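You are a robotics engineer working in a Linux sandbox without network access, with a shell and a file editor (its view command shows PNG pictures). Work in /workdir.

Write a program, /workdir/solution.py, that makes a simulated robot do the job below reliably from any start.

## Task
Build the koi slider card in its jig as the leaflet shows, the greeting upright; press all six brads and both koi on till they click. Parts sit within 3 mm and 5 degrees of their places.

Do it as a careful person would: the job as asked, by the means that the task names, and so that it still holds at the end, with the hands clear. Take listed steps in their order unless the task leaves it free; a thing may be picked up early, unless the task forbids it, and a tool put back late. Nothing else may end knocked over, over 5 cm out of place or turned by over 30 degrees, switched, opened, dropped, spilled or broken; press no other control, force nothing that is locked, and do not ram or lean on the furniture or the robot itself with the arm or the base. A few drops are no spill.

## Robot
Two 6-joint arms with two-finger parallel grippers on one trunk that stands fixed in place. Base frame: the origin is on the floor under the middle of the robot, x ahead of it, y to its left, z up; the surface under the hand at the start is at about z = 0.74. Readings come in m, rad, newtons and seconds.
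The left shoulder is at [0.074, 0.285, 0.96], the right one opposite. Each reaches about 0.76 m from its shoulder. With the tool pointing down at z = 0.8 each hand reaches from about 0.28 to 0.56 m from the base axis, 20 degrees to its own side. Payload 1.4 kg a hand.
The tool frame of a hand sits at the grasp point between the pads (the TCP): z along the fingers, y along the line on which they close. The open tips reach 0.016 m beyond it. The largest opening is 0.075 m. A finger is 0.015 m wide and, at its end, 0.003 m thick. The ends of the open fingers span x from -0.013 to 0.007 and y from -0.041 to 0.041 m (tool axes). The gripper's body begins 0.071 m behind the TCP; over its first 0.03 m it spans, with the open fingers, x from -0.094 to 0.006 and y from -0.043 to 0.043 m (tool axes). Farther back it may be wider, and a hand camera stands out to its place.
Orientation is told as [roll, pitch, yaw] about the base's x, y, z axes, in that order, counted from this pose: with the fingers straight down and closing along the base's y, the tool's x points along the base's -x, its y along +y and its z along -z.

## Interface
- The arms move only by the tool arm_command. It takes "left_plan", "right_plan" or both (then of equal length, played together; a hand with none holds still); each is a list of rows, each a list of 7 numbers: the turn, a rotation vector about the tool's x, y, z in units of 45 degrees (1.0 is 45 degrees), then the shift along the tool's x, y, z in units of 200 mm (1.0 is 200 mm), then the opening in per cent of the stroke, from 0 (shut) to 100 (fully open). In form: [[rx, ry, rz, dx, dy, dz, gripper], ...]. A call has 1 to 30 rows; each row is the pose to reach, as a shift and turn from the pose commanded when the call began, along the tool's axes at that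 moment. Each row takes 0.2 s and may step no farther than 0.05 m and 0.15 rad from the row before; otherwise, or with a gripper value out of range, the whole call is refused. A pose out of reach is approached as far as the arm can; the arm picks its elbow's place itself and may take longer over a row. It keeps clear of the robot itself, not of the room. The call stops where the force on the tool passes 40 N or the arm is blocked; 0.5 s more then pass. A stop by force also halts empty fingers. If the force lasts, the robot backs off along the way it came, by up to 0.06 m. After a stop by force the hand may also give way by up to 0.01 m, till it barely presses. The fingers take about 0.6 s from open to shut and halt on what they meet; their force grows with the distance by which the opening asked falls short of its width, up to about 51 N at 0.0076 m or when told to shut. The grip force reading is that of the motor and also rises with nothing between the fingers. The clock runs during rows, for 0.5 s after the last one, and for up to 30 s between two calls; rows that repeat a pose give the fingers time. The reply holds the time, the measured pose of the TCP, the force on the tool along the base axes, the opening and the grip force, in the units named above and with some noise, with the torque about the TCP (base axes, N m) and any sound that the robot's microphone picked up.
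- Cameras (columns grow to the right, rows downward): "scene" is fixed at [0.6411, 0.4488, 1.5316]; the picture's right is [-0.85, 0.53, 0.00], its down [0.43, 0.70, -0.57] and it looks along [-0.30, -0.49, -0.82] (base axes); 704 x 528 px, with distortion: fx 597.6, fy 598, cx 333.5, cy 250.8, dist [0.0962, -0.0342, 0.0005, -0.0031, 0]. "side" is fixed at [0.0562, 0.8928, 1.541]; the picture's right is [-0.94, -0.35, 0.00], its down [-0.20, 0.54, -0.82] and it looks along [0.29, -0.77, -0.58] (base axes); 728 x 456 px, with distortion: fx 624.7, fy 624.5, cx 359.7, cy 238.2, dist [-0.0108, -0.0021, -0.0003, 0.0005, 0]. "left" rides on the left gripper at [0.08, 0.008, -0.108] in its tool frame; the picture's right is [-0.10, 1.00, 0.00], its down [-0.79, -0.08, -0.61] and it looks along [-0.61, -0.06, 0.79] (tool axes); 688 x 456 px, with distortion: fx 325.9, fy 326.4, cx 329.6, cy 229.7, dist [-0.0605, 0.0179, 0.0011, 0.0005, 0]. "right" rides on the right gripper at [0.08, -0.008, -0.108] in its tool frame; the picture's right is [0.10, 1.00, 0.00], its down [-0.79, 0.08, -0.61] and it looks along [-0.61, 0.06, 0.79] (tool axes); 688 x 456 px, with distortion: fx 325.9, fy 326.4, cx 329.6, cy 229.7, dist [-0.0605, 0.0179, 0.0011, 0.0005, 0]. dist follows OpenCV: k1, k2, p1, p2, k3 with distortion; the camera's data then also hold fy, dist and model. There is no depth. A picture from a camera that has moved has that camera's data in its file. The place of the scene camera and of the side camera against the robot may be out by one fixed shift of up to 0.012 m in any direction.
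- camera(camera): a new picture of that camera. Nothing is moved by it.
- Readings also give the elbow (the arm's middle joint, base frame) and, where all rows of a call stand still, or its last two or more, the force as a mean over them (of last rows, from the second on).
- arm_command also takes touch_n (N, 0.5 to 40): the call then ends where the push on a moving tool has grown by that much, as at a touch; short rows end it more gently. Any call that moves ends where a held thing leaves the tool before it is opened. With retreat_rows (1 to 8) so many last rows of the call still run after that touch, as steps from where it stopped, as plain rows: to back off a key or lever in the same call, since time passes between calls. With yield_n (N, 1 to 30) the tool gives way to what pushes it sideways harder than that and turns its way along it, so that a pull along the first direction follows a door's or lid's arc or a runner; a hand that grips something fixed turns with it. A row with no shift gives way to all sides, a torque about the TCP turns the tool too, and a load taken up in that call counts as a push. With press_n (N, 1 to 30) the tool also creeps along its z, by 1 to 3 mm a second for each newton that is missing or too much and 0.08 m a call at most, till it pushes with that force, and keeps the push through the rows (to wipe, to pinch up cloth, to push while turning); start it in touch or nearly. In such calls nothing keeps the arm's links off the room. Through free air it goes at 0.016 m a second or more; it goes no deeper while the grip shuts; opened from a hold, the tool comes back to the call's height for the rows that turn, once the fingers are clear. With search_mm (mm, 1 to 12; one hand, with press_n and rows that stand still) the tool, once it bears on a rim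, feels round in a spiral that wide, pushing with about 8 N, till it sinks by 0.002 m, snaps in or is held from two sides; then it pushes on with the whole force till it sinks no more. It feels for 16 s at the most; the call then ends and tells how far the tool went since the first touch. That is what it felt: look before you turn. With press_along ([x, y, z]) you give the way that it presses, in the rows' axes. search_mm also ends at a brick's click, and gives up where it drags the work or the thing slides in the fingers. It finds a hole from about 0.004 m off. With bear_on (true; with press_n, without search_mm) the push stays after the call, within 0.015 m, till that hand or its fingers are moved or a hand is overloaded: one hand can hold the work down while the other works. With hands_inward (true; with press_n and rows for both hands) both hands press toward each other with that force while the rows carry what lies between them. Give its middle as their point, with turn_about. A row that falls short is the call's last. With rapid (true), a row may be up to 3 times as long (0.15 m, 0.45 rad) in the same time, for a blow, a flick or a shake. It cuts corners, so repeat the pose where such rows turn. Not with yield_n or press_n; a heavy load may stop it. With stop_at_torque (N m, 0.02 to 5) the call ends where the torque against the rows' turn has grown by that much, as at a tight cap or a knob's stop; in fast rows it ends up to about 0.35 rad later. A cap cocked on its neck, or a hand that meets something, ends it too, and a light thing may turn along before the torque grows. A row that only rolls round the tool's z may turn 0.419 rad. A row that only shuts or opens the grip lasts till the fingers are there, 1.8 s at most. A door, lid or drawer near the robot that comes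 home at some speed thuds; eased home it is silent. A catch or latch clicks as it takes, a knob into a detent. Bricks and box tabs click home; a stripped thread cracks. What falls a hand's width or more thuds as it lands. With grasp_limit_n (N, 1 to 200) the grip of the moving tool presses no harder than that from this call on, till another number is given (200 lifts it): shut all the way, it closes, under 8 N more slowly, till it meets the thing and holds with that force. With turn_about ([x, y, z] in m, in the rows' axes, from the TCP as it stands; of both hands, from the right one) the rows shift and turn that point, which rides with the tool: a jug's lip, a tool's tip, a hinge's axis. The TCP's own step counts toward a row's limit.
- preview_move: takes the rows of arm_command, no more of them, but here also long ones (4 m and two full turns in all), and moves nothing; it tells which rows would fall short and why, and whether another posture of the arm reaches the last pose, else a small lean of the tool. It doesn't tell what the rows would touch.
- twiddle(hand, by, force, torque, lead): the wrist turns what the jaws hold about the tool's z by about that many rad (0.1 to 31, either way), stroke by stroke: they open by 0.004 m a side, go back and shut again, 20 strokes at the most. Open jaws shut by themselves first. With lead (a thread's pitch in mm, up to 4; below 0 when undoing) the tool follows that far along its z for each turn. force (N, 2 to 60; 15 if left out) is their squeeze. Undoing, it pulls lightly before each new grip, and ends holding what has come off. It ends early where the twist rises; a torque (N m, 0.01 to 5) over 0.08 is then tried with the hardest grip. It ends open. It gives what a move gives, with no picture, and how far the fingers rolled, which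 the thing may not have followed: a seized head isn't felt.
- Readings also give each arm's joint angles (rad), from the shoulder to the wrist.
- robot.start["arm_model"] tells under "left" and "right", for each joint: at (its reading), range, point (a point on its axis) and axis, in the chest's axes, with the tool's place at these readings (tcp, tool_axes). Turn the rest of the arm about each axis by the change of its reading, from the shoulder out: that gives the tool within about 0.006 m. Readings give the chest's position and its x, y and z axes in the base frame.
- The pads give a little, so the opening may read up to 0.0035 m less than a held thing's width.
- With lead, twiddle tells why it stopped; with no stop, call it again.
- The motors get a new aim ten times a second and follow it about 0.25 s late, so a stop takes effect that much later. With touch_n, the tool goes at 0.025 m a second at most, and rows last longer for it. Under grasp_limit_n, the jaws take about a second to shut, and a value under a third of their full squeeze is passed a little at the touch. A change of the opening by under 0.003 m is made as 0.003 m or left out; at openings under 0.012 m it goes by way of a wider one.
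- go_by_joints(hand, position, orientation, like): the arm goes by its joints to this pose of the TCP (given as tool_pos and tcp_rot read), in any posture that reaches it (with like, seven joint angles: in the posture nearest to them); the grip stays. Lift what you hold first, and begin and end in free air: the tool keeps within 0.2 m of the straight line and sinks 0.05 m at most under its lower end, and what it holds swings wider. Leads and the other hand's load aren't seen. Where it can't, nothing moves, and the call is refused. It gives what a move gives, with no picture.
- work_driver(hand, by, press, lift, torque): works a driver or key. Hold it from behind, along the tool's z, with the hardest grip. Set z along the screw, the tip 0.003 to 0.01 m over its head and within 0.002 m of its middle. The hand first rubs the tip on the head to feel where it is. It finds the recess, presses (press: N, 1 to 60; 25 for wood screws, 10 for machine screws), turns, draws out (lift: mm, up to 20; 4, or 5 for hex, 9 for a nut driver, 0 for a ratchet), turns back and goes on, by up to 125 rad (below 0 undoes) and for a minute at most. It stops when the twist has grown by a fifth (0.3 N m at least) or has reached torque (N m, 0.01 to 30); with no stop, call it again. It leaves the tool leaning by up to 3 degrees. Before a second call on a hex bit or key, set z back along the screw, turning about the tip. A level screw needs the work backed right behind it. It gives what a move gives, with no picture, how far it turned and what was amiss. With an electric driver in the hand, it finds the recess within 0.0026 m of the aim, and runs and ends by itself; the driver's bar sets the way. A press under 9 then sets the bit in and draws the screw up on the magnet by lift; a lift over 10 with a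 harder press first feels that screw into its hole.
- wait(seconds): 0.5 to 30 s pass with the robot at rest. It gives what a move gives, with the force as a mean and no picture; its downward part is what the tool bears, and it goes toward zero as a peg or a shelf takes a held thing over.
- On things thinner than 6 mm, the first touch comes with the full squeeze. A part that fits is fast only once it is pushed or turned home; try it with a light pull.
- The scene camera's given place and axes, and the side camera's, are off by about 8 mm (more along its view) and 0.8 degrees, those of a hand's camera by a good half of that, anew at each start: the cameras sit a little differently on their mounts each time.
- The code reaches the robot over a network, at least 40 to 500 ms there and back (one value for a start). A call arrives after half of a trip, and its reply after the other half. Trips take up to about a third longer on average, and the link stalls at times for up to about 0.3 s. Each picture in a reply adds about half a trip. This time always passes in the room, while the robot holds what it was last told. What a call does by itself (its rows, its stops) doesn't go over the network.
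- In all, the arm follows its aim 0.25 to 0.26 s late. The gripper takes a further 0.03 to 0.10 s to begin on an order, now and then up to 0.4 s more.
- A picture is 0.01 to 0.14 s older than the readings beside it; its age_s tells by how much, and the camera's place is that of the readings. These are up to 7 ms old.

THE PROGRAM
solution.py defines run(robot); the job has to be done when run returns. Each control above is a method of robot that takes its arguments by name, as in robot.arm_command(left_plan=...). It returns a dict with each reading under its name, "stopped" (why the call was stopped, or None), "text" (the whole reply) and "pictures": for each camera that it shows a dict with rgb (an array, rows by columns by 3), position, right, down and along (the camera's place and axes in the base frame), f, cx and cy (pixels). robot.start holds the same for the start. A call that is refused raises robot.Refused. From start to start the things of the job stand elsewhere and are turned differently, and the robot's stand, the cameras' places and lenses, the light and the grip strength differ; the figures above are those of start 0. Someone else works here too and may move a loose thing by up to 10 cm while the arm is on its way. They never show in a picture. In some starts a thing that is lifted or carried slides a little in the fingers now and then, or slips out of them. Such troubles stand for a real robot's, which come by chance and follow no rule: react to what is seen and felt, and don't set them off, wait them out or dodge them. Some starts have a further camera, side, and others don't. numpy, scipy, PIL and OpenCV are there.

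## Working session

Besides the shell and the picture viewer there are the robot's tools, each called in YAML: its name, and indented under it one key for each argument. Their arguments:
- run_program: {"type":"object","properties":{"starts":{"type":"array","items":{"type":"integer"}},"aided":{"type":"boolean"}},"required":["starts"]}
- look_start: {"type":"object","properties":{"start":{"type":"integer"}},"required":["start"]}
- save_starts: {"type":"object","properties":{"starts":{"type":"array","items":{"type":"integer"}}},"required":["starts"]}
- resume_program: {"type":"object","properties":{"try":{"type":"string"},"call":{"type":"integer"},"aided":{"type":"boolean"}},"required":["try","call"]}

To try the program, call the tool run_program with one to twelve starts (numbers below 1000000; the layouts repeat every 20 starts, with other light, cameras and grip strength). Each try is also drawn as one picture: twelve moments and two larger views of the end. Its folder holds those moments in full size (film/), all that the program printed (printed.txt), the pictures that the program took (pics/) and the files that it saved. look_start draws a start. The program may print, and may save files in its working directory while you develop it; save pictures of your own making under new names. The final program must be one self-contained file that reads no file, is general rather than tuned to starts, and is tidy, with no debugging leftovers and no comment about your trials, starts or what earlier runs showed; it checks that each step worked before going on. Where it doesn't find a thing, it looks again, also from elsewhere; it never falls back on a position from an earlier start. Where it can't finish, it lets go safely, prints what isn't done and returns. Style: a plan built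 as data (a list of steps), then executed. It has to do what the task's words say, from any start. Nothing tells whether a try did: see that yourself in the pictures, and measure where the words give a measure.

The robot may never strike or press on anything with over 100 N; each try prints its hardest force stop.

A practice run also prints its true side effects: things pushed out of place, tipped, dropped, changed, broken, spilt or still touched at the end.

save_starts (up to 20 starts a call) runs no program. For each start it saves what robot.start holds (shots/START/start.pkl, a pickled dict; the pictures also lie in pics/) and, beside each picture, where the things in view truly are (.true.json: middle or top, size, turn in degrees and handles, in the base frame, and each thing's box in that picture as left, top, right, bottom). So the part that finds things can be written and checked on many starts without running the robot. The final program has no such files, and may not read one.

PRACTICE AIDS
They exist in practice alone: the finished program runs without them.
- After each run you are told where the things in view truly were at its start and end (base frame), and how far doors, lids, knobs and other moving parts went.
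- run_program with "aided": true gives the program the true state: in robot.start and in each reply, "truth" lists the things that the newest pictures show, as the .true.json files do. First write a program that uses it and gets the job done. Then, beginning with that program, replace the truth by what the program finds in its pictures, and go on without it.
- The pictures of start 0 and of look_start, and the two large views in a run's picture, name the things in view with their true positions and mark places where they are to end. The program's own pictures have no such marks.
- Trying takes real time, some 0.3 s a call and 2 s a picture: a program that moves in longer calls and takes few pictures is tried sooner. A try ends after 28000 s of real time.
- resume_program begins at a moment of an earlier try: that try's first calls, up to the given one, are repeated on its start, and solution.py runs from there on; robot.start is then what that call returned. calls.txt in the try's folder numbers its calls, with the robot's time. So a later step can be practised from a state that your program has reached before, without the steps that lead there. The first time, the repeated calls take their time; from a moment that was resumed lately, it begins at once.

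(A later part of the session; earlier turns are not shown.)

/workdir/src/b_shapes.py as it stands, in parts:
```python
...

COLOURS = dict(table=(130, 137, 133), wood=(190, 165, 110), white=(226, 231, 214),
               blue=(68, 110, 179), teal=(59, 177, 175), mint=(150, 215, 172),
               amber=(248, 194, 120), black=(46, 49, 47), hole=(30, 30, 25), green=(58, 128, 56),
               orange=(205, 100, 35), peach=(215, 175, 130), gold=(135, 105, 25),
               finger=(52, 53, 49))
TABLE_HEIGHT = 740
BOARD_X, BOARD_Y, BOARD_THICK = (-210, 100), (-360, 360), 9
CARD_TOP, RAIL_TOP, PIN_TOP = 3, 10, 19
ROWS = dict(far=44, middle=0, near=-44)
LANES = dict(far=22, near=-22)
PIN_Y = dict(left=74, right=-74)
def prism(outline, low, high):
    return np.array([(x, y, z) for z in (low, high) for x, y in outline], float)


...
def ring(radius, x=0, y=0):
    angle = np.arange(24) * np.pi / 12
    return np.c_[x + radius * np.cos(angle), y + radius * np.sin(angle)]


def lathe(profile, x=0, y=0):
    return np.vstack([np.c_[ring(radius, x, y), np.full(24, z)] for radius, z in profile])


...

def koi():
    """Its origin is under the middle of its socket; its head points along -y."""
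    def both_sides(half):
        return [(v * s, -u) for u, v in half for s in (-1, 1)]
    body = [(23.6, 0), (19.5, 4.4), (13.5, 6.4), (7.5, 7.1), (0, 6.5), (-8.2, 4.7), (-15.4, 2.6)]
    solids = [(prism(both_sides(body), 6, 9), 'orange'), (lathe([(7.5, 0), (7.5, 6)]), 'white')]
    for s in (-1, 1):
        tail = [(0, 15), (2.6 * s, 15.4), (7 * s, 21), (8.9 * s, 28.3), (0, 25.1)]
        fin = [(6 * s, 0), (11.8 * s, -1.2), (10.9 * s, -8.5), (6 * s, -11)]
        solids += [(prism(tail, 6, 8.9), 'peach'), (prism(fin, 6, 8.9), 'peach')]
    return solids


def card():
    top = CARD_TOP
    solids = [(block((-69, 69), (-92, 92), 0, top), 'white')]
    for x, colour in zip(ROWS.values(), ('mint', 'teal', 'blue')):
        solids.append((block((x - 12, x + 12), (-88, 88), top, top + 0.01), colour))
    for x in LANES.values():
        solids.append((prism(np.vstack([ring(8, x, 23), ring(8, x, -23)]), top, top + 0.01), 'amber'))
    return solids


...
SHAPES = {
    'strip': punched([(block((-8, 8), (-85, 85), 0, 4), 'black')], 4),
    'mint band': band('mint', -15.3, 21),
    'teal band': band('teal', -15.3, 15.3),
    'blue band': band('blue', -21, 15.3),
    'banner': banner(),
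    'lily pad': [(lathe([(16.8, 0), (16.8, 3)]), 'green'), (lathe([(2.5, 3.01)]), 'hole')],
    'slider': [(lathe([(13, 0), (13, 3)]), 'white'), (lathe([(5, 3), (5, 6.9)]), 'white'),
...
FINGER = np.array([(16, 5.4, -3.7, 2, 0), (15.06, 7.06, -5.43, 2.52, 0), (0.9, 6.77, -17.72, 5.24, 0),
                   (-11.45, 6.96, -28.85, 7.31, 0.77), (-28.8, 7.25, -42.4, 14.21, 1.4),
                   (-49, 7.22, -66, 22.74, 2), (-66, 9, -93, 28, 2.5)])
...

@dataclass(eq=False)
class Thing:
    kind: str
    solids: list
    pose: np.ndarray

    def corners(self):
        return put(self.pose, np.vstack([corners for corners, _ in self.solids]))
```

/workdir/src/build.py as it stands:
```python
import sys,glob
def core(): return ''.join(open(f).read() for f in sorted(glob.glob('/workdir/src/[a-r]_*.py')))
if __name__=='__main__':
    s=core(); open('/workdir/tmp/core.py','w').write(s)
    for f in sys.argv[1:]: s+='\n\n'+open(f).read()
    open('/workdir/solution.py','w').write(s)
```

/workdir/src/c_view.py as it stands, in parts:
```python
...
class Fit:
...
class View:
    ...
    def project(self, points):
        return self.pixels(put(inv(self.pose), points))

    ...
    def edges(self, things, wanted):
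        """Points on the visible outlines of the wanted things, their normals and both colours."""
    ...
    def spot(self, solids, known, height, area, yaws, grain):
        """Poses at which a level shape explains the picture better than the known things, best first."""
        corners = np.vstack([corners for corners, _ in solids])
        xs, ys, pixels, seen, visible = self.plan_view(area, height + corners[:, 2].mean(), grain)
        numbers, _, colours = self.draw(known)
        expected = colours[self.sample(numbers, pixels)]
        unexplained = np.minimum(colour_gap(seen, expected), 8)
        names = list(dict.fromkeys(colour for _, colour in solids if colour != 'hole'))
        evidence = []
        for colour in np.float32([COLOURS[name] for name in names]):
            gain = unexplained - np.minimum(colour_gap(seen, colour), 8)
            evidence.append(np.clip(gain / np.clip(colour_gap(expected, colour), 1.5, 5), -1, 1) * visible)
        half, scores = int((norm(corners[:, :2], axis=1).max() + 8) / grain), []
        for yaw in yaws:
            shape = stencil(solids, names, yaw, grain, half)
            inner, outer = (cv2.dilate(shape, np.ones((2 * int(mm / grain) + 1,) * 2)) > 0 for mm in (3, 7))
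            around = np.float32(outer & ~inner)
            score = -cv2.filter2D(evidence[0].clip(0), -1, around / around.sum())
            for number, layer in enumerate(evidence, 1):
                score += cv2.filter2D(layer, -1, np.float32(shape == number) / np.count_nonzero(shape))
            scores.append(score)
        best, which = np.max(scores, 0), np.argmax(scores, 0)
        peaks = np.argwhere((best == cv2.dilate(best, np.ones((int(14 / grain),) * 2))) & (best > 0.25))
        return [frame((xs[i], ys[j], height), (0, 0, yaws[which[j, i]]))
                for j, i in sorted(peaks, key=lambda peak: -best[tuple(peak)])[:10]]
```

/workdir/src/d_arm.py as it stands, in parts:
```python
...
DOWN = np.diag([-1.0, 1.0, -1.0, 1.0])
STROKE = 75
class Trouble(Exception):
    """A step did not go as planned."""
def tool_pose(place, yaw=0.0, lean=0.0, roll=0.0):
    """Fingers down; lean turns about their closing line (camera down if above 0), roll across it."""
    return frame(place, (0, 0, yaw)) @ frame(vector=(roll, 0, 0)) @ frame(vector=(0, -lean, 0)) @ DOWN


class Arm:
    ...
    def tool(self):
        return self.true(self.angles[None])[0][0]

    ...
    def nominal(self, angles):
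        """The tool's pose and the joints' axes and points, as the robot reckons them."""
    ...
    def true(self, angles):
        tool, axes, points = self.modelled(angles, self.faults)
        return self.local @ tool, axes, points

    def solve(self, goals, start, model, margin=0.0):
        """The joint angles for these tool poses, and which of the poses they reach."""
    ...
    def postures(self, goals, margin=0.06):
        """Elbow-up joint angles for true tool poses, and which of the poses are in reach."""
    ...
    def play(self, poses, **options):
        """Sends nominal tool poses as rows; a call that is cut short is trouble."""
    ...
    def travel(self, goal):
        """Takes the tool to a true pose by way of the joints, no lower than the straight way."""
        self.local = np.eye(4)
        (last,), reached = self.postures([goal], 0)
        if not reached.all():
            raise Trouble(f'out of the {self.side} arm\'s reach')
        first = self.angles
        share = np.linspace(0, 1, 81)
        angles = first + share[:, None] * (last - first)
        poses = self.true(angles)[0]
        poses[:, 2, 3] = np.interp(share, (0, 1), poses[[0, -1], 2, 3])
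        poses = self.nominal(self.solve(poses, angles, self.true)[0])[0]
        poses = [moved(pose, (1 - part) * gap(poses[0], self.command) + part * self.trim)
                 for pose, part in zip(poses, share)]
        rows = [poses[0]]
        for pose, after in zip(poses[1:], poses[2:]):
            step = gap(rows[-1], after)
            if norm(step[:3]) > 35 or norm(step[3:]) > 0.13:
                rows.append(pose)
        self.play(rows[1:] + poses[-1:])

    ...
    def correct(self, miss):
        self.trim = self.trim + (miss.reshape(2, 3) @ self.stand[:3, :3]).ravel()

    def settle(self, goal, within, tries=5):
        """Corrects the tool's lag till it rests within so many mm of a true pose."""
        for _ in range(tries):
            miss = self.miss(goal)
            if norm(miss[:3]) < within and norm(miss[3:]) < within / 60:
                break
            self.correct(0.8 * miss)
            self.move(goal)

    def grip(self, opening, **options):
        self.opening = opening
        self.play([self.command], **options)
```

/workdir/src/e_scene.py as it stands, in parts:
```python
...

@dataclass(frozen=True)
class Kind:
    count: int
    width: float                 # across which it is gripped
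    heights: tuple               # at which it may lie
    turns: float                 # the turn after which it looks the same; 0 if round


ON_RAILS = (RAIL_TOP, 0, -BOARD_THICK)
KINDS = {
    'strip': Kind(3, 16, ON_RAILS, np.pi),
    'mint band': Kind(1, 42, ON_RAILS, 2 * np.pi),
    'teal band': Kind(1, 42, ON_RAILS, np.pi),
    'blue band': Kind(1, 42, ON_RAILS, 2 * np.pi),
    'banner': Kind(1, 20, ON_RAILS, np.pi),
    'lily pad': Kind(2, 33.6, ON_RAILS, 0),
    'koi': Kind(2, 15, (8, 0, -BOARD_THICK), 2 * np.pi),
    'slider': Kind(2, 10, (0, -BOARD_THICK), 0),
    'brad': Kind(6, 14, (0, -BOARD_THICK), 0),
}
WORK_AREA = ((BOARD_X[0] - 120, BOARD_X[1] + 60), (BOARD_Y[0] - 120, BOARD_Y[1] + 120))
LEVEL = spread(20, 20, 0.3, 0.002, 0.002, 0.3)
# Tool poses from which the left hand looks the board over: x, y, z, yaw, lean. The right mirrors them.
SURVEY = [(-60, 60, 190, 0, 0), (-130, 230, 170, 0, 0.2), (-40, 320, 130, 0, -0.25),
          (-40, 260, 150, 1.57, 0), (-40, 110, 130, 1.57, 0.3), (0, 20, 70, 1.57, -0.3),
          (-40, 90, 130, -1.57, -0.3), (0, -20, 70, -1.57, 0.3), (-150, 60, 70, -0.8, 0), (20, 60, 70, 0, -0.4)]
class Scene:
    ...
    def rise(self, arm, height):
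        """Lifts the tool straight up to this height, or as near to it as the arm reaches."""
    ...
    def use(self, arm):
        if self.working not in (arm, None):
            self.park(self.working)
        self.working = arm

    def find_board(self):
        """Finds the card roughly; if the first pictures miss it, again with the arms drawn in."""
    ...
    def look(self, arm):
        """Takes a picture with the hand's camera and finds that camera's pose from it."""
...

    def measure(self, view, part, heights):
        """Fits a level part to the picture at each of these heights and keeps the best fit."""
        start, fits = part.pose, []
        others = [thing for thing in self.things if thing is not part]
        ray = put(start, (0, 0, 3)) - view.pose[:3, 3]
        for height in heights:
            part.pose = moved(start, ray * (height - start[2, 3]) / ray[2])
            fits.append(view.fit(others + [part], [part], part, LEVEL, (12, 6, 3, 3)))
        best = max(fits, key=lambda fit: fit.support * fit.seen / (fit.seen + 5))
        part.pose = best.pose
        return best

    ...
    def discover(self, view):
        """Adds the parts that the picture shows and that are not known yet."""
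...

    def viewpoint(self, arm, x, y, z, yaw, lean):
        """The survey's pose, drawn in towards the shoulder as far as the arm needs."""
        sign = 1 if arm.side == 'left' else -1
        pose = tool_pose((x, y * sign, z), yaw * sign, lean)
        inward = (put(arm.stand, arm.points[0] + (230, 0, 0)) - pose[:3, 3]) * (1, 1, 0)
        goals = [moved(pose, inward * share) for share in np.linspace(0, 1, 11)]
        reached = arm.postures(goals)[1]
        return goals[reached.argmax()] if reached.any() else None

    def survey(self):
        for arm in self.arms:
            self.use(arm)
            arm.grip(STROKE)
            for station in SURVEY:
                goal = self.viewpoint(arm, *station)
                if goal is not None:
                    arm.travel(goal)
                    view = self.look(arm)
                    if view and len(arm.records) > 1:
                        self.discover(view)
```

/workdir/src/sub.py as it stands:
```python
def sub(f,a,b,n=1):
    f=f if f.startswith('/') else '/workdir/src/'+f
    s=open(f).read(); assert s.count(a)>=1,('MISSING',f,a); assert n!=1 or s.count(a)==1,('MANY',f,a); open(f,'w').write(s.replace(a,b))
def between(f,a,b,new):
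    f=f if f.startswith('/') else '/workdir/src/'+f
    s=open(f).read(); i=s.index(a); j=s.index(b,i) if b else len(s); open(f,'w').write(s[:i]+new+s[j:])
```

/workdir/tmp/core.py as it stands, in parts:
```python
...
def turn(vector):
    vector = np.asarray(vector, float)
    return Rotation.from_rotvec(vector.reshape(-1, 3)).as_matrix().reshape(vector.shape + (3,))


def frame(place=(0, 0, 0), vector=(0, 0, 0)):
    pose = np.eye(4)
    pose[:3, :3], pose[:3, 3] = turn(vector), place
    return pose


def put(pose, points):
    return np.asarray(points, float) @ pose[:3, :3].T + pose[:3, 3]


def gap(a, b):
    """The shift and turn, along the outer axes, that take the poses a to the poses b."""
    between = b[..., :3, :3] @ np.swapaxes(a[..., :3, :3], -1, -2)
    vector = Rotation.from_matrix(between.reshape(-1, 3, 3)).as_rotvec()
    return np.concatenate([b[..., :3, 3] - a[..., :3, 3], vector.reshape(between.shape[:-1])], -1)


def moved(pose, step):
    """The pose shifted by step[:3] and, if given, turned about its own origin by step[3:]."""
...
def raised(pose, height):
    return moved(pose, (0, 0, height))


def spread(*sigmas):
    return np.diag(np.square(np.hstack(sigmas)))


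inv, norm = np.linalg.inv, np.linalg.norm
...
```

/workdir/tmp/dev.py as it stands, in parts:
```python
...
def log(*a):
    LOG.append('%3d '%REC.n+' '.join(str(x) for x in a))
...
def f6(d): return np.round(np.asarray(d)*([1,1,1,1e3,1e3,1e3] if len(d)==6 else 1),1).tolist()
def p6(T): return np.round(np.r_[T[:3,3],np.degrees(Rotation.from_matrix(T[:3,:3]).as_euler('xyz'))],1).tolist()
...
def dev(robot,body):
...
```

```bash
cd /workdir/src; python3 - <<'E'
from sub import *
between('b_shapes.py',"def koi():","def card():",'''def koi():
    """Its origin is under the middle of its socket; its head points along -y."""
    body = np.array([(0.8, -22.2), (3.8, -20), (5.6, -17), (6.7, -13), (6.9, -8), (6.3, -3), (5.1, 3), (3.5, 9),
                     (1.2, 18.2), (-1.9, 18.2), (-3.8, 14), (-5.1, 9), (-6, 3), (-5.9, -3), (-5.4, -8),
                     (-4.5, -13), (-3.2, -17), (-1.7, -20)])
    solids = [(prism(body, 9, 9.01), 'orange'), (prism(body * 1.03, 6, 9), 'peach'),
              (lathe([(7.5, 0), (7.5, 5.9)]), 'shade'),
              (prism(ring(1) * (3.1, 3.7) + (1.3, -7.5), 9, 9.02), 'white'),
              (prism(ring(1) * (2.5, 3.2) + (-1.1, 4.5), 9, 9.02), 'white')]
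    for s in (-1, 1):
        tail = [(0, 16), (2.8 * s, 16.3), (7 * s, 22), (8.9 * s, 28.7), (0, 25.3)]
        fin = [(6 * s, -2), (11.8 * s, -0.8), (10.7 * s, -8), (6 * s, -10.5)]
        solids += [(prism(tail, 6, 8.9), 'peach'), (prism(fin, 6, 8.9), 'peach')]
    return solids


''')
between('b_shapes.py',"COLOURS = dict(","TABLE_HEIGHT",'''COLOURS = dict(table=(130, 137, 133), wood=(190, 165, 110), white=(226, 231, 214),
               blue=(68, 110, 179), teal=(59, 177, 175), mint=(150, 215, 172),
               amber=(248, 194, 120), black=(46, 49, 47), hole=(30, 30, 25), green=(76, 148, 65),
               orange=(222, 112, 45), peach=(225, 190, 135), shade=(125, 115, 90),
               gold=(150, 110, 30), finger=(52, 53, 49))
''')
sub('b_shapes.py','''@dataclass(eq=False)''','''def hand_points(opening):
    """Points all over the fingers, the gripper's body and its camera, in the tool's frame."""
    levels = np.r_[16, 15, 13:-12:-3, -16:-67:-10]
    near, flank, outer = (np.interp(-levels, -FINGER[:, 0], FINGER[:, i]) for i in (1, 2, 3))
    points = [(x, s * (opening / 2 + y), z) for z, a, b, thick in zip(levels, near, flank, outer)
              for x in np.linspace(a, b, 6) for y in (0, thick) for s in (-1, 1)]
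    points += itertools.product(np.linspace(-94, 10, 5), (-45, 0, 45), (-70, -100))
    return np.array(points + list(itertools.product((65, 95), (-30, 0, 30), (-100, -140))), float)


@dataclass(eq=False)''')
sub('b_shapes.py','''    pose: np.ndarray

    def corners(self):
        return put(self.pose, np.vstack([corners for corners, _ in self.solids]))
''','''    pose: np.ndarray
    seen: int = 0

    def corners(self):
        return put(self.pose, np.vstack([corners for corners, _ in self.solids]))


class Relief:
    """How high things stand over each mm of the table, widened by a margin."""
    CORNER = np.array([-450, -600])

    def __init__(self, things, margin=0):
        self.cells = np.full((1200, 800), -BOARD_THICK, np.float32)
        solids = [put(thing.pose, corners) for thing in things for corners, _ in thing.solids]
        for corners in sorted(solids, key=lambda corners: corners[:, 2].max()):
            flat = ((corners[:, :2] - self.CORNER) * 16).astype(np.int32)
            cv2.fillConvexPoly(self.cells, cv2.convexHull(flat), corners[:, 2].max(), shift=4)
        self.cells = cv2.dilate(self.cells, cv2.getStructuringElement(cv2.MORPH_ELLIPSE, (2 * margin + 1,) * 2))

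    def at(self, points):
        index = np.clip(np.rint(points[..., :2] - self.CORNER).astype(int), 0, (799, 1199))
        return self.cells[index[..., 1], index[..., 0]]

    def room(self, poses, points):
        """How far these points clear everything at each pose, the leaning leaflet included."""
        points = np.einsum('nij,kj->nki', poses[:, :3, :3], points) + poses[:, None, :3, 3]
        leaflet = (points[..., 0] - LEAFLET_FOOT) / LEAFLET_SLOPE - BOARD_THICK
        return (points[..., 2] - np.maximum(self.at(points), leaflet)).min(1)
''')
sub('b_shapes.py',"ROWS = dict(","LEAFLET_FOOT, LEAFLET_SLOPE = 132, 0.45\nROWS = dict(")
sub('c_view.py',"if colour != 'hole'))","if colour not in ('hole', 'shade', 'peach')))")
sub('d_arm.py','''        poses = self.nominal(self.solve(poses, angles, self.true)[0])[0]
''','''        up = poses[0, 2, :3] + share[:, None] * (poses[-1, 2, :3] - poses[0, 2, :3])
        up = np.einsum('nij,nj->ni', poses[:, :3, :3], up / norm(up, axis=1)[:, None])
        poses[:, :3, :3] = turn(np.cross(up, (0, 0, 1))) @ poses[:, :3, :3]
        poses = self.nominal(self.solve(poses, angles, self.true)[0])[0]
''')
sub('d_arm.py','by way of the joints, no lower than the straight way."""','by way of the joints; its height and tilt change evenly."""')
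between('d_arm.py',"    def settle(","    def grip(",'''    def lower(self, goal, step, within):
        """Creeps down to a true pose in free air, steering out the joints' lag as it goes."""
        height = -self.miss(goal)[2]
        for _ in range(int(max(height, 0) / step) + 8):
            height = max(height - step, 0)
            self.move(raised(goal, height), pace=step / 2)
            miss = self.miss(raised(goal, height))
            if not height and norm(miss[:2]) + 60 * abs(miss[5]) < within and abs(miss[2]) < 0.7:
                return True
            self.correct(miss * (0.7, 0.7, 0.7, 0.5, 0.5, 0.7))
        return False

    def sink(self, goal, depth):
        """Lowers the tool to a true pose, or till it trails its aim by depth mm. Gives what is left."""
        height = -self.miss(goal)[2]
        while True:
            height -= 2
            self.move(raised(goal, height), pace=1.1)
            left = -self.miss(goal)[2]
            if left < 1 or left - height > depth:
                return left

''')
between('e_scene.py',"@dataclass(frozen=True)","WORK_AREA",'''@dataclass(frozen=True)
class Kind:
    count: int
    width: float                 # across which it is gripped
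    turns: float                 # the turn after which it looks the same; 0 if round
    heights: tuple               # at which it may lie
    tips: tuple                  # how far over its underside the fingertips may end, best first
    offsets: tuple = (0,)        # where along its length it may be gripped
    drop: float = 0.0            # how far over its seat it may be let go


LOW, RACKED = (0, -BOARD_THICK), (RAIL_TOP, 0, -BOARD_THICK)
ALONG, BESIDE_NOTCH = (0, -15, 15, -29, 29, -45, 45, -60, 60), (-29, 29, -45, 45, -60, 60)
KINDS = {
    'strip': Kind(3, 16, np.pi, RACKED, (-1, 0.8), ALONG, 9),
    'mint band': Kind(1, 42, 2 * np.pi, RACKED, (-1, 0.6), BESIDE_NOTCH, 6.5),
    'teal band': Kind(1, 42, np.pi, RACKED, (-1, 0.6), BESIDE_NOTCH, 6.5),
    'blue band': Kind(1, 42, 2 * np.pi, RACKED, (-1, 0.6), BESIDE_NOTCH, 6.5),
    'banner': Kind(1, 20, np.pi, RACKED, (-1, 0.6), ALONG, 3.5),
    'lily pad': Kind(2, 33.6, 0, RACKED, (-1, 0.6), drop=3.5),
    'koi': Kind(2, 23.6, 2 * np.pi, (8,) + LOW, (4, 5), (-4,)),
    'slider': Kind(2, 10, 0, LOW, (5.5,)),
    'brad': Kind(6, 14, 0, LOW, (1.5,)),
}
''')
between('e_scene.py',"    def measure(","    def viewpoint(",'''    def others(self, part):
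        return [thing for thing in self.things if thing is not part]

    def fit_part(self, view, part, doubt, reaches):
        if not KINDS[part.kind].turns:
            doubt = doubt * np.outer(*[(1, 1, 1, 1, 1, 0.001)] * 2)
        return view.fit(self.others(part) + [part], [part], part, doubt, reaches)

    def measure(self, view, part, relief):
        """Fits a level part to the picture at each height where something bears it; keeps the best."""
        start, best = part.pose, Fit(part.pose, np.zeros((6, 6)), 0, 0.0)
        footprint = np.linspace(0, 0.8, 25)[:, None, None] * put(inv(start), part.corners())
        ray = put(start, (0, 0, 3)) - view.pose[:3, 3]
        heights = {*KINDS[part.kind].heights, round(float(relief.at(put(start, footprint)).max()))}
        for height in sorted(heights, key=lambda height: abs(height - start[2, 3])):
            part.pose = moved(start, ray * (height - start[2, 3]) / ray[2])
            fit = self.fit_part(view, part, LEVEL, (12, 6, 3, 3))
            under = relief.at(put(part.pose, footprint))
            borne = np.abs(under - height).min() < 2.5 and under.max() < height + 2.5
            if not borne:
                fit.support *= 0.7
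            if fit.support * fit.seen / (fit.seen + 5) >= best.support * best.seen / (best.seen + 5) * 1.05:
                best = fit
            if borne and fit.support > 0.9:
                break
        part.pose = best.pose
        return best

    @staticmethod
    def sure(fit):
        return (fit.seen >= 25 and fit.support > 0.65
                and np.linalg.eigvalsh(inv(inv(fit.information + inv(LEVEL))[:2, :2]))[0] > 2)

    def missing(self):
        kinds = [thing.kind for thing in self.things]
        return [name for name, kind in KINDS.items() if kinds.count(name) < kind.count]

    def update(self, view):
        """Measures the loose parts anew, forgets those that are gone and adds those not known yet."""
        for part in [part for part in self.loose if part is not self.held]:
            seen = len(view.edges(self.things, [part])[0])
            if seen >= max(25, 0.5 * part.seen):
                before = part.pose
                fit = self.measure(view, part, Relief(self.others(part)))
                if self.sure(fit):
                    part.seen = fit.seen
                else:
                    part.pose = before
                    if fit.support < 0.4 and seen >= 35:
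                        self.loose.remove(part)
        for name in self.missing():
            kind = KINDS[name]
            long = np.ptp(np.vstack([corners for corners, _ in SHAPES[name]])[:, 1]) > 100
            yaws = np.arange(0, kind.turns + 0.01, np.radians(5 if long else 15))
            for pose in view.spot(SHAPES[name], self.things, kind.heights[0], WORK_AREA, yaws, 2.5 if long else 1.5):
                part = Thing(name, SHAPES[name], pose)
                fit = self.measure(view, part, Relief(self.things))
                if self.sure(fit) and name in self.missing() and not any(
                        other.kind == name and norm(view.project(other.pose[:3, 3]) - view.project(part.pose[:3, 3])) < 14
                        for other in self.things):
                    part.seen = fit.seen
                    self.loose.append(part)

''')
sub('e_scene.py',"self.discover(view)","self.update(view)")
E
cat > f_plan.py <<'E'

# ---------------------------------------------------------------- choosing a grip

CARRY_HEIGHT = 34
GAP_TO_PICK, GAP_TO_LEAVE = 8, 5
TILTS = sorted(itertools.product(np.radians([0, 10, -10, 20, -20, 30, -30, 40]), np.radians([0, 6, -6, 12, -12, 18, -18])),
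               key=lambda tilt: abs(tilt[0]) + 3.1 * abs(tilt[1]))


@dataclass
class Move:
    arm: Arm
    part: Thing
    spin: float                  # by which a round part's pose is turned before the hold applies
    hold: np.ndarray             # the tool's pose in the part's frame
    seat: np.ndarray


def holds(name, lean, roll):
    """The ways to hold a kind of part at this tilt of the tool, each with its cost."""
    kind = KINDS[name]
    sides = np.radians(np.arange(0, 360, 15)) if name == 'lily pad' else (np.pi / 2, -np.pi / 2)
    found = []
    for side, offset, (rank, tip) in itertools.product(sides, kind.offsets, enumerate(kind.tips)):
        pose = tool_pose((0, 0, 0), side, lean, roll)
        ends = put(pose, [[(x, s * kind.width / 2, 16) for x in (-3.7, 5.4)] for s in (-1, 1)])
        corner = ends[:, ends[0, :, 2].argmin()]
        middle = (ends.mean((0, 1)) + corner.mean(0) * abs(lean)) / (1 + abs(lean))
        found.append((moved(pose, (-middle[0], offset - middle[1], tip - corner[:, 2].max())), abs(offset) / 100 + rank))
    return map(np.array, zip(*found))


def aloft(tools, points, height=CARRY_HEIGHT):
    """The tool poses lifted till these points, in the tool's frame, are all that high."""
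    tools = np.array(tools)
    tools[..., 2, 3] = height - (tools[..., 2, :3] @ points.T).min(-1)
    return tools


def posture_costs(arm, tools, usable):
    """What it costs the arm to take each of these tool poses and the pose above it."""
    costs = np.full(len(tools), np.inf)
    if usable.any():
        angles, reached = arm.postures(np.vstack([tools[usable], aloft(tools[usable], hand_points(STROKE), 40)]))
        slack = np.minimum(angles - arm.limits[:, 0], arm.limits[:, 1] - angles).min(1)
        cost = np.where(reached, np.clip(0.35 - slack, 0, 1) + 0.05 * np.abs(angles[:, 5]), np.inf)
        costs[usable] = cost.reshape(2, -1).max(0)
    return costs


def choose_move(scene, parts, seats, shunned=()):
    """The most upright grip with which one arm takes one of the parts to one of the seats."""
    name = parts[0].kind
    kind = KINDS[name]
    spins = np.radians(np.arange(0, 180, 15)) if name in ('slider', 'brad') else [0.0]
    if len(spins) > 1:
        spins = np.r_[spins, spins - np.pi]
    spun = np.array([frame(vector=(0, 0, spin)) for spin in spins])
    seats = (np.array(seats)[:, None] @ spun).reshape(-1, 4, 4)
    picking = np.vstack([hand_points(kind.width + more) for more in (0, GAP_TO_PICK)])
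    leaving = np.vstack([hand_points(kind.width + more) for more in (0, GAP_TO_LEAVE)])
    around = [[Relief(scene.others(part), margin) for margin in (1, 4)] for part in parts]
    at_seat = Relief([thing for thing in scene.things if thing not in parts], 1)
    for lean, roll in TILTS:
        ways, way_costs = holds(name, lean, roll)
        tools = (seats[:, None] @ ways).reshape(-1, 4, 4)
        drop = np.clip(0.5 - at_seat.room(tools, leaving), 0, None)
        tools[:, 2, 3] += drop
        options = []
        for arm in scene.arms:
            placing = (posture_costs(arm, tools, drop <= kind.drop) + drop / 10).reshape(len(seats), -1)
            for part, (close, wide) in zip(parts, around):
                if np.isinf(placing).all() or (arm, part, lean, roll) in shunned:
                    continue
                grips = ((part.pose @ spun)[:, None] @ ways).reshape(-1, 4, 4)
                usable = (close.room(grips, picking) > 0.4) & np.tile(np.isfinite(placing.min(0)), len(spins))
                cost = (posture_costs(arm, grips, usable) + 0.6 * (wide.room(grips, picking) < 0.4)).reshape(len(spins), -1)
                cost += placing.min(0) + way_costs + 0.2 * (arm is not scene.working)
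                i, j = np.unravel_index(cost.argmin(), cost.shape)
                seat = seats[placing[:, j].argmin()]
                options.append((cost[i, j] + norm(gap(part.pose, seat)[:2]) / 1000, Move(arm, part, spins[i], ways[j], seat)))
        cost, move = min(options, key=lambda option: option[0], default=(np.inf, None))
        if np.isfinite(cost):
            return move
    return None

E
cat > g_job.py <<'E'

# ---------------------------------------------------------------- the job

@dataclass(frozen=True)
class Step:
    kind: str
    where: str
    seat: tuple
    click: bool = False


def pin(row, end, height):
    return ROWS[row], PIN_Y[end], height


PLAN = (
    [Step('strip', f'on the {row} pins', (x, 0, CARD_TOP)) for row, x in ROWS.items()]
    + [Step('slider', f'in the {lane} lane', (x, 0, CARD_TOP)) for lane, x in LANES.items()]
    + [Step(f'{colour} band', f'on the {row} strip', (ROWS[row], 0, 7))
       for colour, row in (('mint', 'far'), ('teal', 'middle'), ('blue', 'near'))]
    + [Step('lily pad', f'on the far {end} pin', pin('far', end, 10)) for end in PIN_Y]
    + [Step('banner', 'on the near pins', (ROWS['near'], 0, 10))]
    + [Step('brad', f'on the {row} {end} pin', pin(row, end, 10 if row == 'middle' else 13), click=True)
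       for row in ROWS for end in PIN_Y]
    + [Step('koi', f'on the {lane} slider', (x, 0, 10), click=True) for lane, x in LANES.items()]
)
GRIP_FORCE = 30


class Job(Scene):

    def clear_height(self, tool):
        points = hand_points(STROKE)
        if self.held:
            points = np.vstack([hand_points(KINDS[self.held.kind].width), put(self.in_hand @ inv(self.held.pose), self.held.corners())])
        return aloft(tool, points)

    def lift(self, arm):
        self.rise(arm, self.clear_height(arm.tool)[2, 3])

    def watch(self, arm):
        view = self.look(arm)
        if view is None:
            raise Trouble('the board is not in sight')
        return view

    def pick(self, move):
        arm, part, kind = move.arm, move.part, KINDS[move.part.kind]
        part.pose = part.pose @ frame(vector=(0, 0, move.spin))
        planned = part.pose
        self.use(arm)
        self.lift(arm)
        arm.opening = STROKE
        arm.travel(self.clear_height(planned @ move.hold))
        part.seen = 0
        self.update(self.watch(arm))
        if part not in self.loose or not part.seen or norm(gap(planned, part.pose) * (1, 1, 1, 0, 0, 60)) > 4:
            raise Trouble(f'the {part.kind} is not where it was')
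        arm.opening = kind.width + GAP_TO_PICK + 12
        arm.lower(raised(part.pose @ move.hold, 14), 8, 3)
        before = part.pose
        fit = self.fit_part(self.watch(arm), part, LEVEL, (6, 3, 3))
        if fit.support < 0.5 or norm(gap(before, part.pose)[:2]) > 3:
            raise Trouble(f'the {part.kind} is not where it was')
        arm.opening = kind.width + GAP_TO_PICK
        arm.lower(part.pose @ move.hold, 4, 1.2)
        arm.grip(0, grasp_limit_n=GRIP_FORCE)
        if abs(arm.width - kind.width + 1) > 4:
            pass
        fit = self.fit_part(self.watch(arm), part, spread(2, 2, 0.3, 0.002, 0.002, 0.03), (6, 3, 3))
        self.held, self.in_hand = part, inv(arm.tool) @ part.pose
        arm.move(raised(arm.tool, 12), pace=4)
        self.lift(arm)

    def check_held(self, arm):
        view, part = self.watch(arm), self.held
        axes = np.kron(np.eye(2), arm.tool[:3, :3])
        fit = self.fit_part(view, part, axes @ spread(1, 0.5, 0.5, 0.01, 0.01, 0.01) @ axes.T, (6, 3, 3))
        self.in_hand = inv(arm.tool) @ part.pose
        return fit

    def place(self, move, step):
        arm, part, kind = move.arm, move.part, KINDS[move.part.kind]

        def goal(height=0.0):
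            return raised(move.seat, height) @ inv(self.in_hand)
        entry = {'slider': 7, 'koi': 16}.get(part.kind, PIN_TOP) - move.seat[2, 3]
        arm.travel(self.clear_height(goal()))
        self.check_held(arm)
        arm.lower(goal(entry + 7), 4, 2)
        self.check_held(arm)
        arm.lower(goal(entry + 2), 2, 0.5)
        leaving = hand_points(kind.width + GAP_TO_LEAVE)
        drop = max(0.5, 0.5 - Relief(self.others(part), 1).room(goal()[None], leaving)[0])
        left = arm.sink(goal(0 if step.click else drop), 5)
        if step.click:
            self.check_held(arm)
            rest = arm.command
            for depth in range(3, 40, 3):
                arm.play([raised(rest, -depth)])
                if 'click' in arm.reply['text']:
                    break
            arm.play([raised(rest, 4)])
        self.check_held(arm)
        arm.grip(kind.width + GAP_TO_LEAVE)
        self.held = None
        self.loose.remove(part)
        self.built.append(part)
        part.pose = move.seat
        self.lift(arm)
        arm.grip(STROKE)
        self.built.remove(part)
        self.loose.append(part)
        view = self.watch(arm)
        fit = self.fit_part(view, part, spread(1, 1, 2, 0.02, 0.02, 0.02), (6, 3, 3))
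        self.loose.remove(part)
        self.built.append(part)

    def do(self, step):
        for _ in range(3):
            parts = [part for part in self.loose if part.kind == step.kind]
            if not parts:
                self.survey()
                continue
            move = choose_move(self, parts, [frame(step.seat)])
            if move is None:
                return False
            try:
                self.pick(move)
                self.place(move, step)
                return True
            except Trouble as trouble:
                print(trouble)
        return False


def run(robot):
    job = Job(robot)
    job.find_board()
    job.survey()
    for step in PLAN:
        if not job.do(step):
            print('not done:', step)
            break
E
cat > ../tmp/x_job.py <<'E'
OFF=None
def tru(part):
    if not REC.truth: return ''
    global OFF
    if OFF is None:
        c=[t for t in REC.start['truth'] if 'banner' in t['name']] or None
        if c is None: return ''
        OFF=np.array(c[0]['middle'])*1000-(-160,245,11.5)
    key={'strip':'strip','mint band':'mint','teal band':'teal','blue band':'blue'}.get(part.kind,part.kind)
    c=part.corners(); loc=put(inv(part.pose),c); mid=put(part.pose,(loc.min(0)+loc.max(0))/2)
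    ts=[t for t in REC.truth if key in t['name']]
    if not ts: return ''
    t=min(ts,key=lambda t:norm(np.array(t['middle'])*1000-OFF-mid)); d=np.array(t['middle'])*1000-OFF-mid
    return '' if norm(d)>30 else 'TRUE-est %s %s'%(f6(d),{k:v for k,v in t.items() if k not in('name','middle','size','box','handles','top')})
def wrap(cls,name,after,before=None):
    f=getattr(cls,name)
    def g(self,*a,**k):
        b=before(self,*a,**k) if before else None
        r=f(self,*a,**k); after(self,r,b,*a,**k); return r
    setattr(cls,name,g)
DEPTH=[0]
def _b(self,*a,**k): DEPTH[0]+=1
def _a(self,r,b,view): DEPTH[0]-=1; log('  update missing',self.missing())
wrap(Scene,'update',_a,_b)
def _a(self,r,b,view,part,doubt,reaches):
    if not DEPTH[0]: log('  fit',part.kind,'seen',r.seen,'sup %.2f'%r.support,p6(part.pose),'moved',f6(gap(b,part.pose)),tru(part))
wrap(Scene,'fit_part',_a,lambda s,v,p,d,r:p.pose)
wrap(Arm,'lower',lambda s,r,b,g,*a:log('  lower',r,'calls',REC.n-b,'miss',f6(s.miss(g)),'trim',f6(s.trim[:3])),lambda *a:REC.n)
wrap(Arm,'sink',lambda s,r,b,g,*a:log('  sink left %.1f'%r,'calls',REC.n-b,'miss',f6(s.miss(g)),'F',s.reply[s.side+'_force']),lambda *a:REC.n)
wrap(Arm,'grip',lambda s,r,b,o,**k:log('  grip',o,'width %.1f'%s.width,'force',s.reply[s.side+'_grasp_force']))
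def _a(s,r,b,poses,**k):
    F=s.reply[s.side+'_force']
    if F[2]>5 or 'click' in s.reply['text']: log('    F',F,'tool',f6(s.tool[:3,3]),'lag',f6(gap(s.command,s.reading)[:3]))
wrap(Arm,'play',_a)
_cm=choose_move
def choose_move(scene,parts,seats,*a,**k):
    t=time.process_time(); m=_cm(scene,parts,seats,*a,**k)
    if m is None: log('=== no move',parts[0].kind)
    else: log('===',m.part.kind,m.arm.side,'at',p6(m.part.pose),'spin %.0f'%np.degrees(m.spin),'hold',p6(m.hold@DOWN),'seat',p6(m.seat),'%.1fs'%(time.process_time()-t))
    return m
_init=Job.__init__
def _i(self,robot):
    global S
    S=self; _init(self,robot)
Job.__init__=_i
def _a(s,r,b):
    for t in s.loose: log('   known',t.kind,p6(t.pose),t.seen,tru(t))
wrap(Scene,'survey',_a)
_print=print
def print(*a): log('PRINT',*a)
_run=run
def run(robot): dev(robot,_run)
E
python3 build.py ../tmp/dev.py ../tmp/x_job.py; cd ../tmp;  (python3 replay.py ../runs/011_start6 > o1.txt &  python3 replay.py ../runs/011_start9 > o2.txt; wait); grep -v ' cam \|update' o1.txt o2.txt | cut -c1-200; python3 -c "
import pickle,json; print(json.load(open('shots/0/pics/000_scene.true.json'))[:1] if 0 else open(__import__('glob').glob('shots/0/pics/*scene*.true.json')[0]).read()[:500])"
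```

```text
o1.txt:diverged at 17 camera arm_command
o1.txt:  3   grip 75 width 74.9 force 0.1
o1.txt: 17 cpu 15 real 15
o2.txt:  3   grip 75 width 74.9 force 0.1
o2.txt: 26   grip 75 width 74.9 force 0.1
o2.txt: 46    known mint band [-14.9, 245.0, 10.1, -0.0, -0.0, 0.1] 126 
o2.txt: 46    known teal band [-90.1, 244.7, 10.0, -0.0, 0.0, 0.1] 95 
o2.txt: 46    known blue band [60.3, 245.1, 10.0, -0.0, -0.0, -0.1] 111 
o2.txt: 46    known brad [-157.5, 30.1, 0.0, 0.0, -0.0, 0.0] 36 
o2.txt: 46    known slider [-100.0, 78.3, -0.1, -0.0, 0.0, -0.0] 56 
o2.txt: 46    known brad [-220.1, 48.2, -9.0, 0.0, 0.0, 0.0] 59 
o2.txt: 46    known brad [-217.6, 127.3, -9.0, 0.0, -0.0, 0.0] 58 
o2.txt: 46    known slider [-116.5, -39.0, -0.1, 0.0, -0.0, 0.0] 62 
o2.txt: 46    known brad [-56.2, -135.9, -0.0, -0.0, -0.0, 0.0] 59 
o2.txt: 46    known strip [-23.4, -244.3, 10.0, 0.0, -0.0, 0.1] 64 
o2.txt: 46    known strip [24.7, -244.3, 10.0, -0.0, -0.0, 0.1] 76 
o2.txt: 46    known strip [72.7, -244.3, 9.9, -0.0, 0.0, 0.2] 70 
o2.txt: 46    known lily pad [-159.1, -189.1, 10.0, -0.0, 0.0, -0.0] 71 
o2.txt: 46    known lily pad [-159.1, -289.0, 9.9, 0.0, 0.0, 0.0] 76 
o2.txt: 46    known koi [-89.6, -289.4, 8.0, 0.0, 0.0, 0.3] 78 
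o2.txt: 46    known koi [-89.5, -188.9, 8.0, -0.0, 0.0, 0.5] 94 
o2.txt: 46    known brad [99.2, -135.0, -0.1, -0.0, 0.0, -0.0] 60 
o2.txt: 46    known brad [-206.1, -214.4, 0.0, -0.0, -0.0, 0.0] 60 
o2.txt: 46 === strip left at [-23.4, -244.3, 10.0, 0.0, -0.0, 0.1] spin 0 hold [-0.0, 34.9, 15.6, -0.0, -30.0, -90.0] seat [44.0, 0.0, 3.0, 0.0, 0.0, 0.0] 1.7s
o2.txt: 47 cpu 36 real 36
{"time_s": 0.0, "things": [{"name": "black spacer strip", "centre": [0.559, -0.3, 0.761], "size": [0.17, 0.016, 0.004], "yaw": -90.0, "tilt": 0, "foot_top_z": [0.759, 0.763], "box": [114, 137, 161, 208]}, {"name": "black spacer strip", "centre": [0.511, -0.3, 0.761], "size": [0.17, 0.016, 0.004], "yaw": -90.0, "tilt": 0, "foot_top_z": [0.759, 0.763], "box": [140, 128, 189, 196]}, {"name": "black spacer strip", "centre": [0.463, -0.3, 0.761], "size": [0.17, 0.016, 0.004], "yaw": -90.0, "tilt": 0,
```

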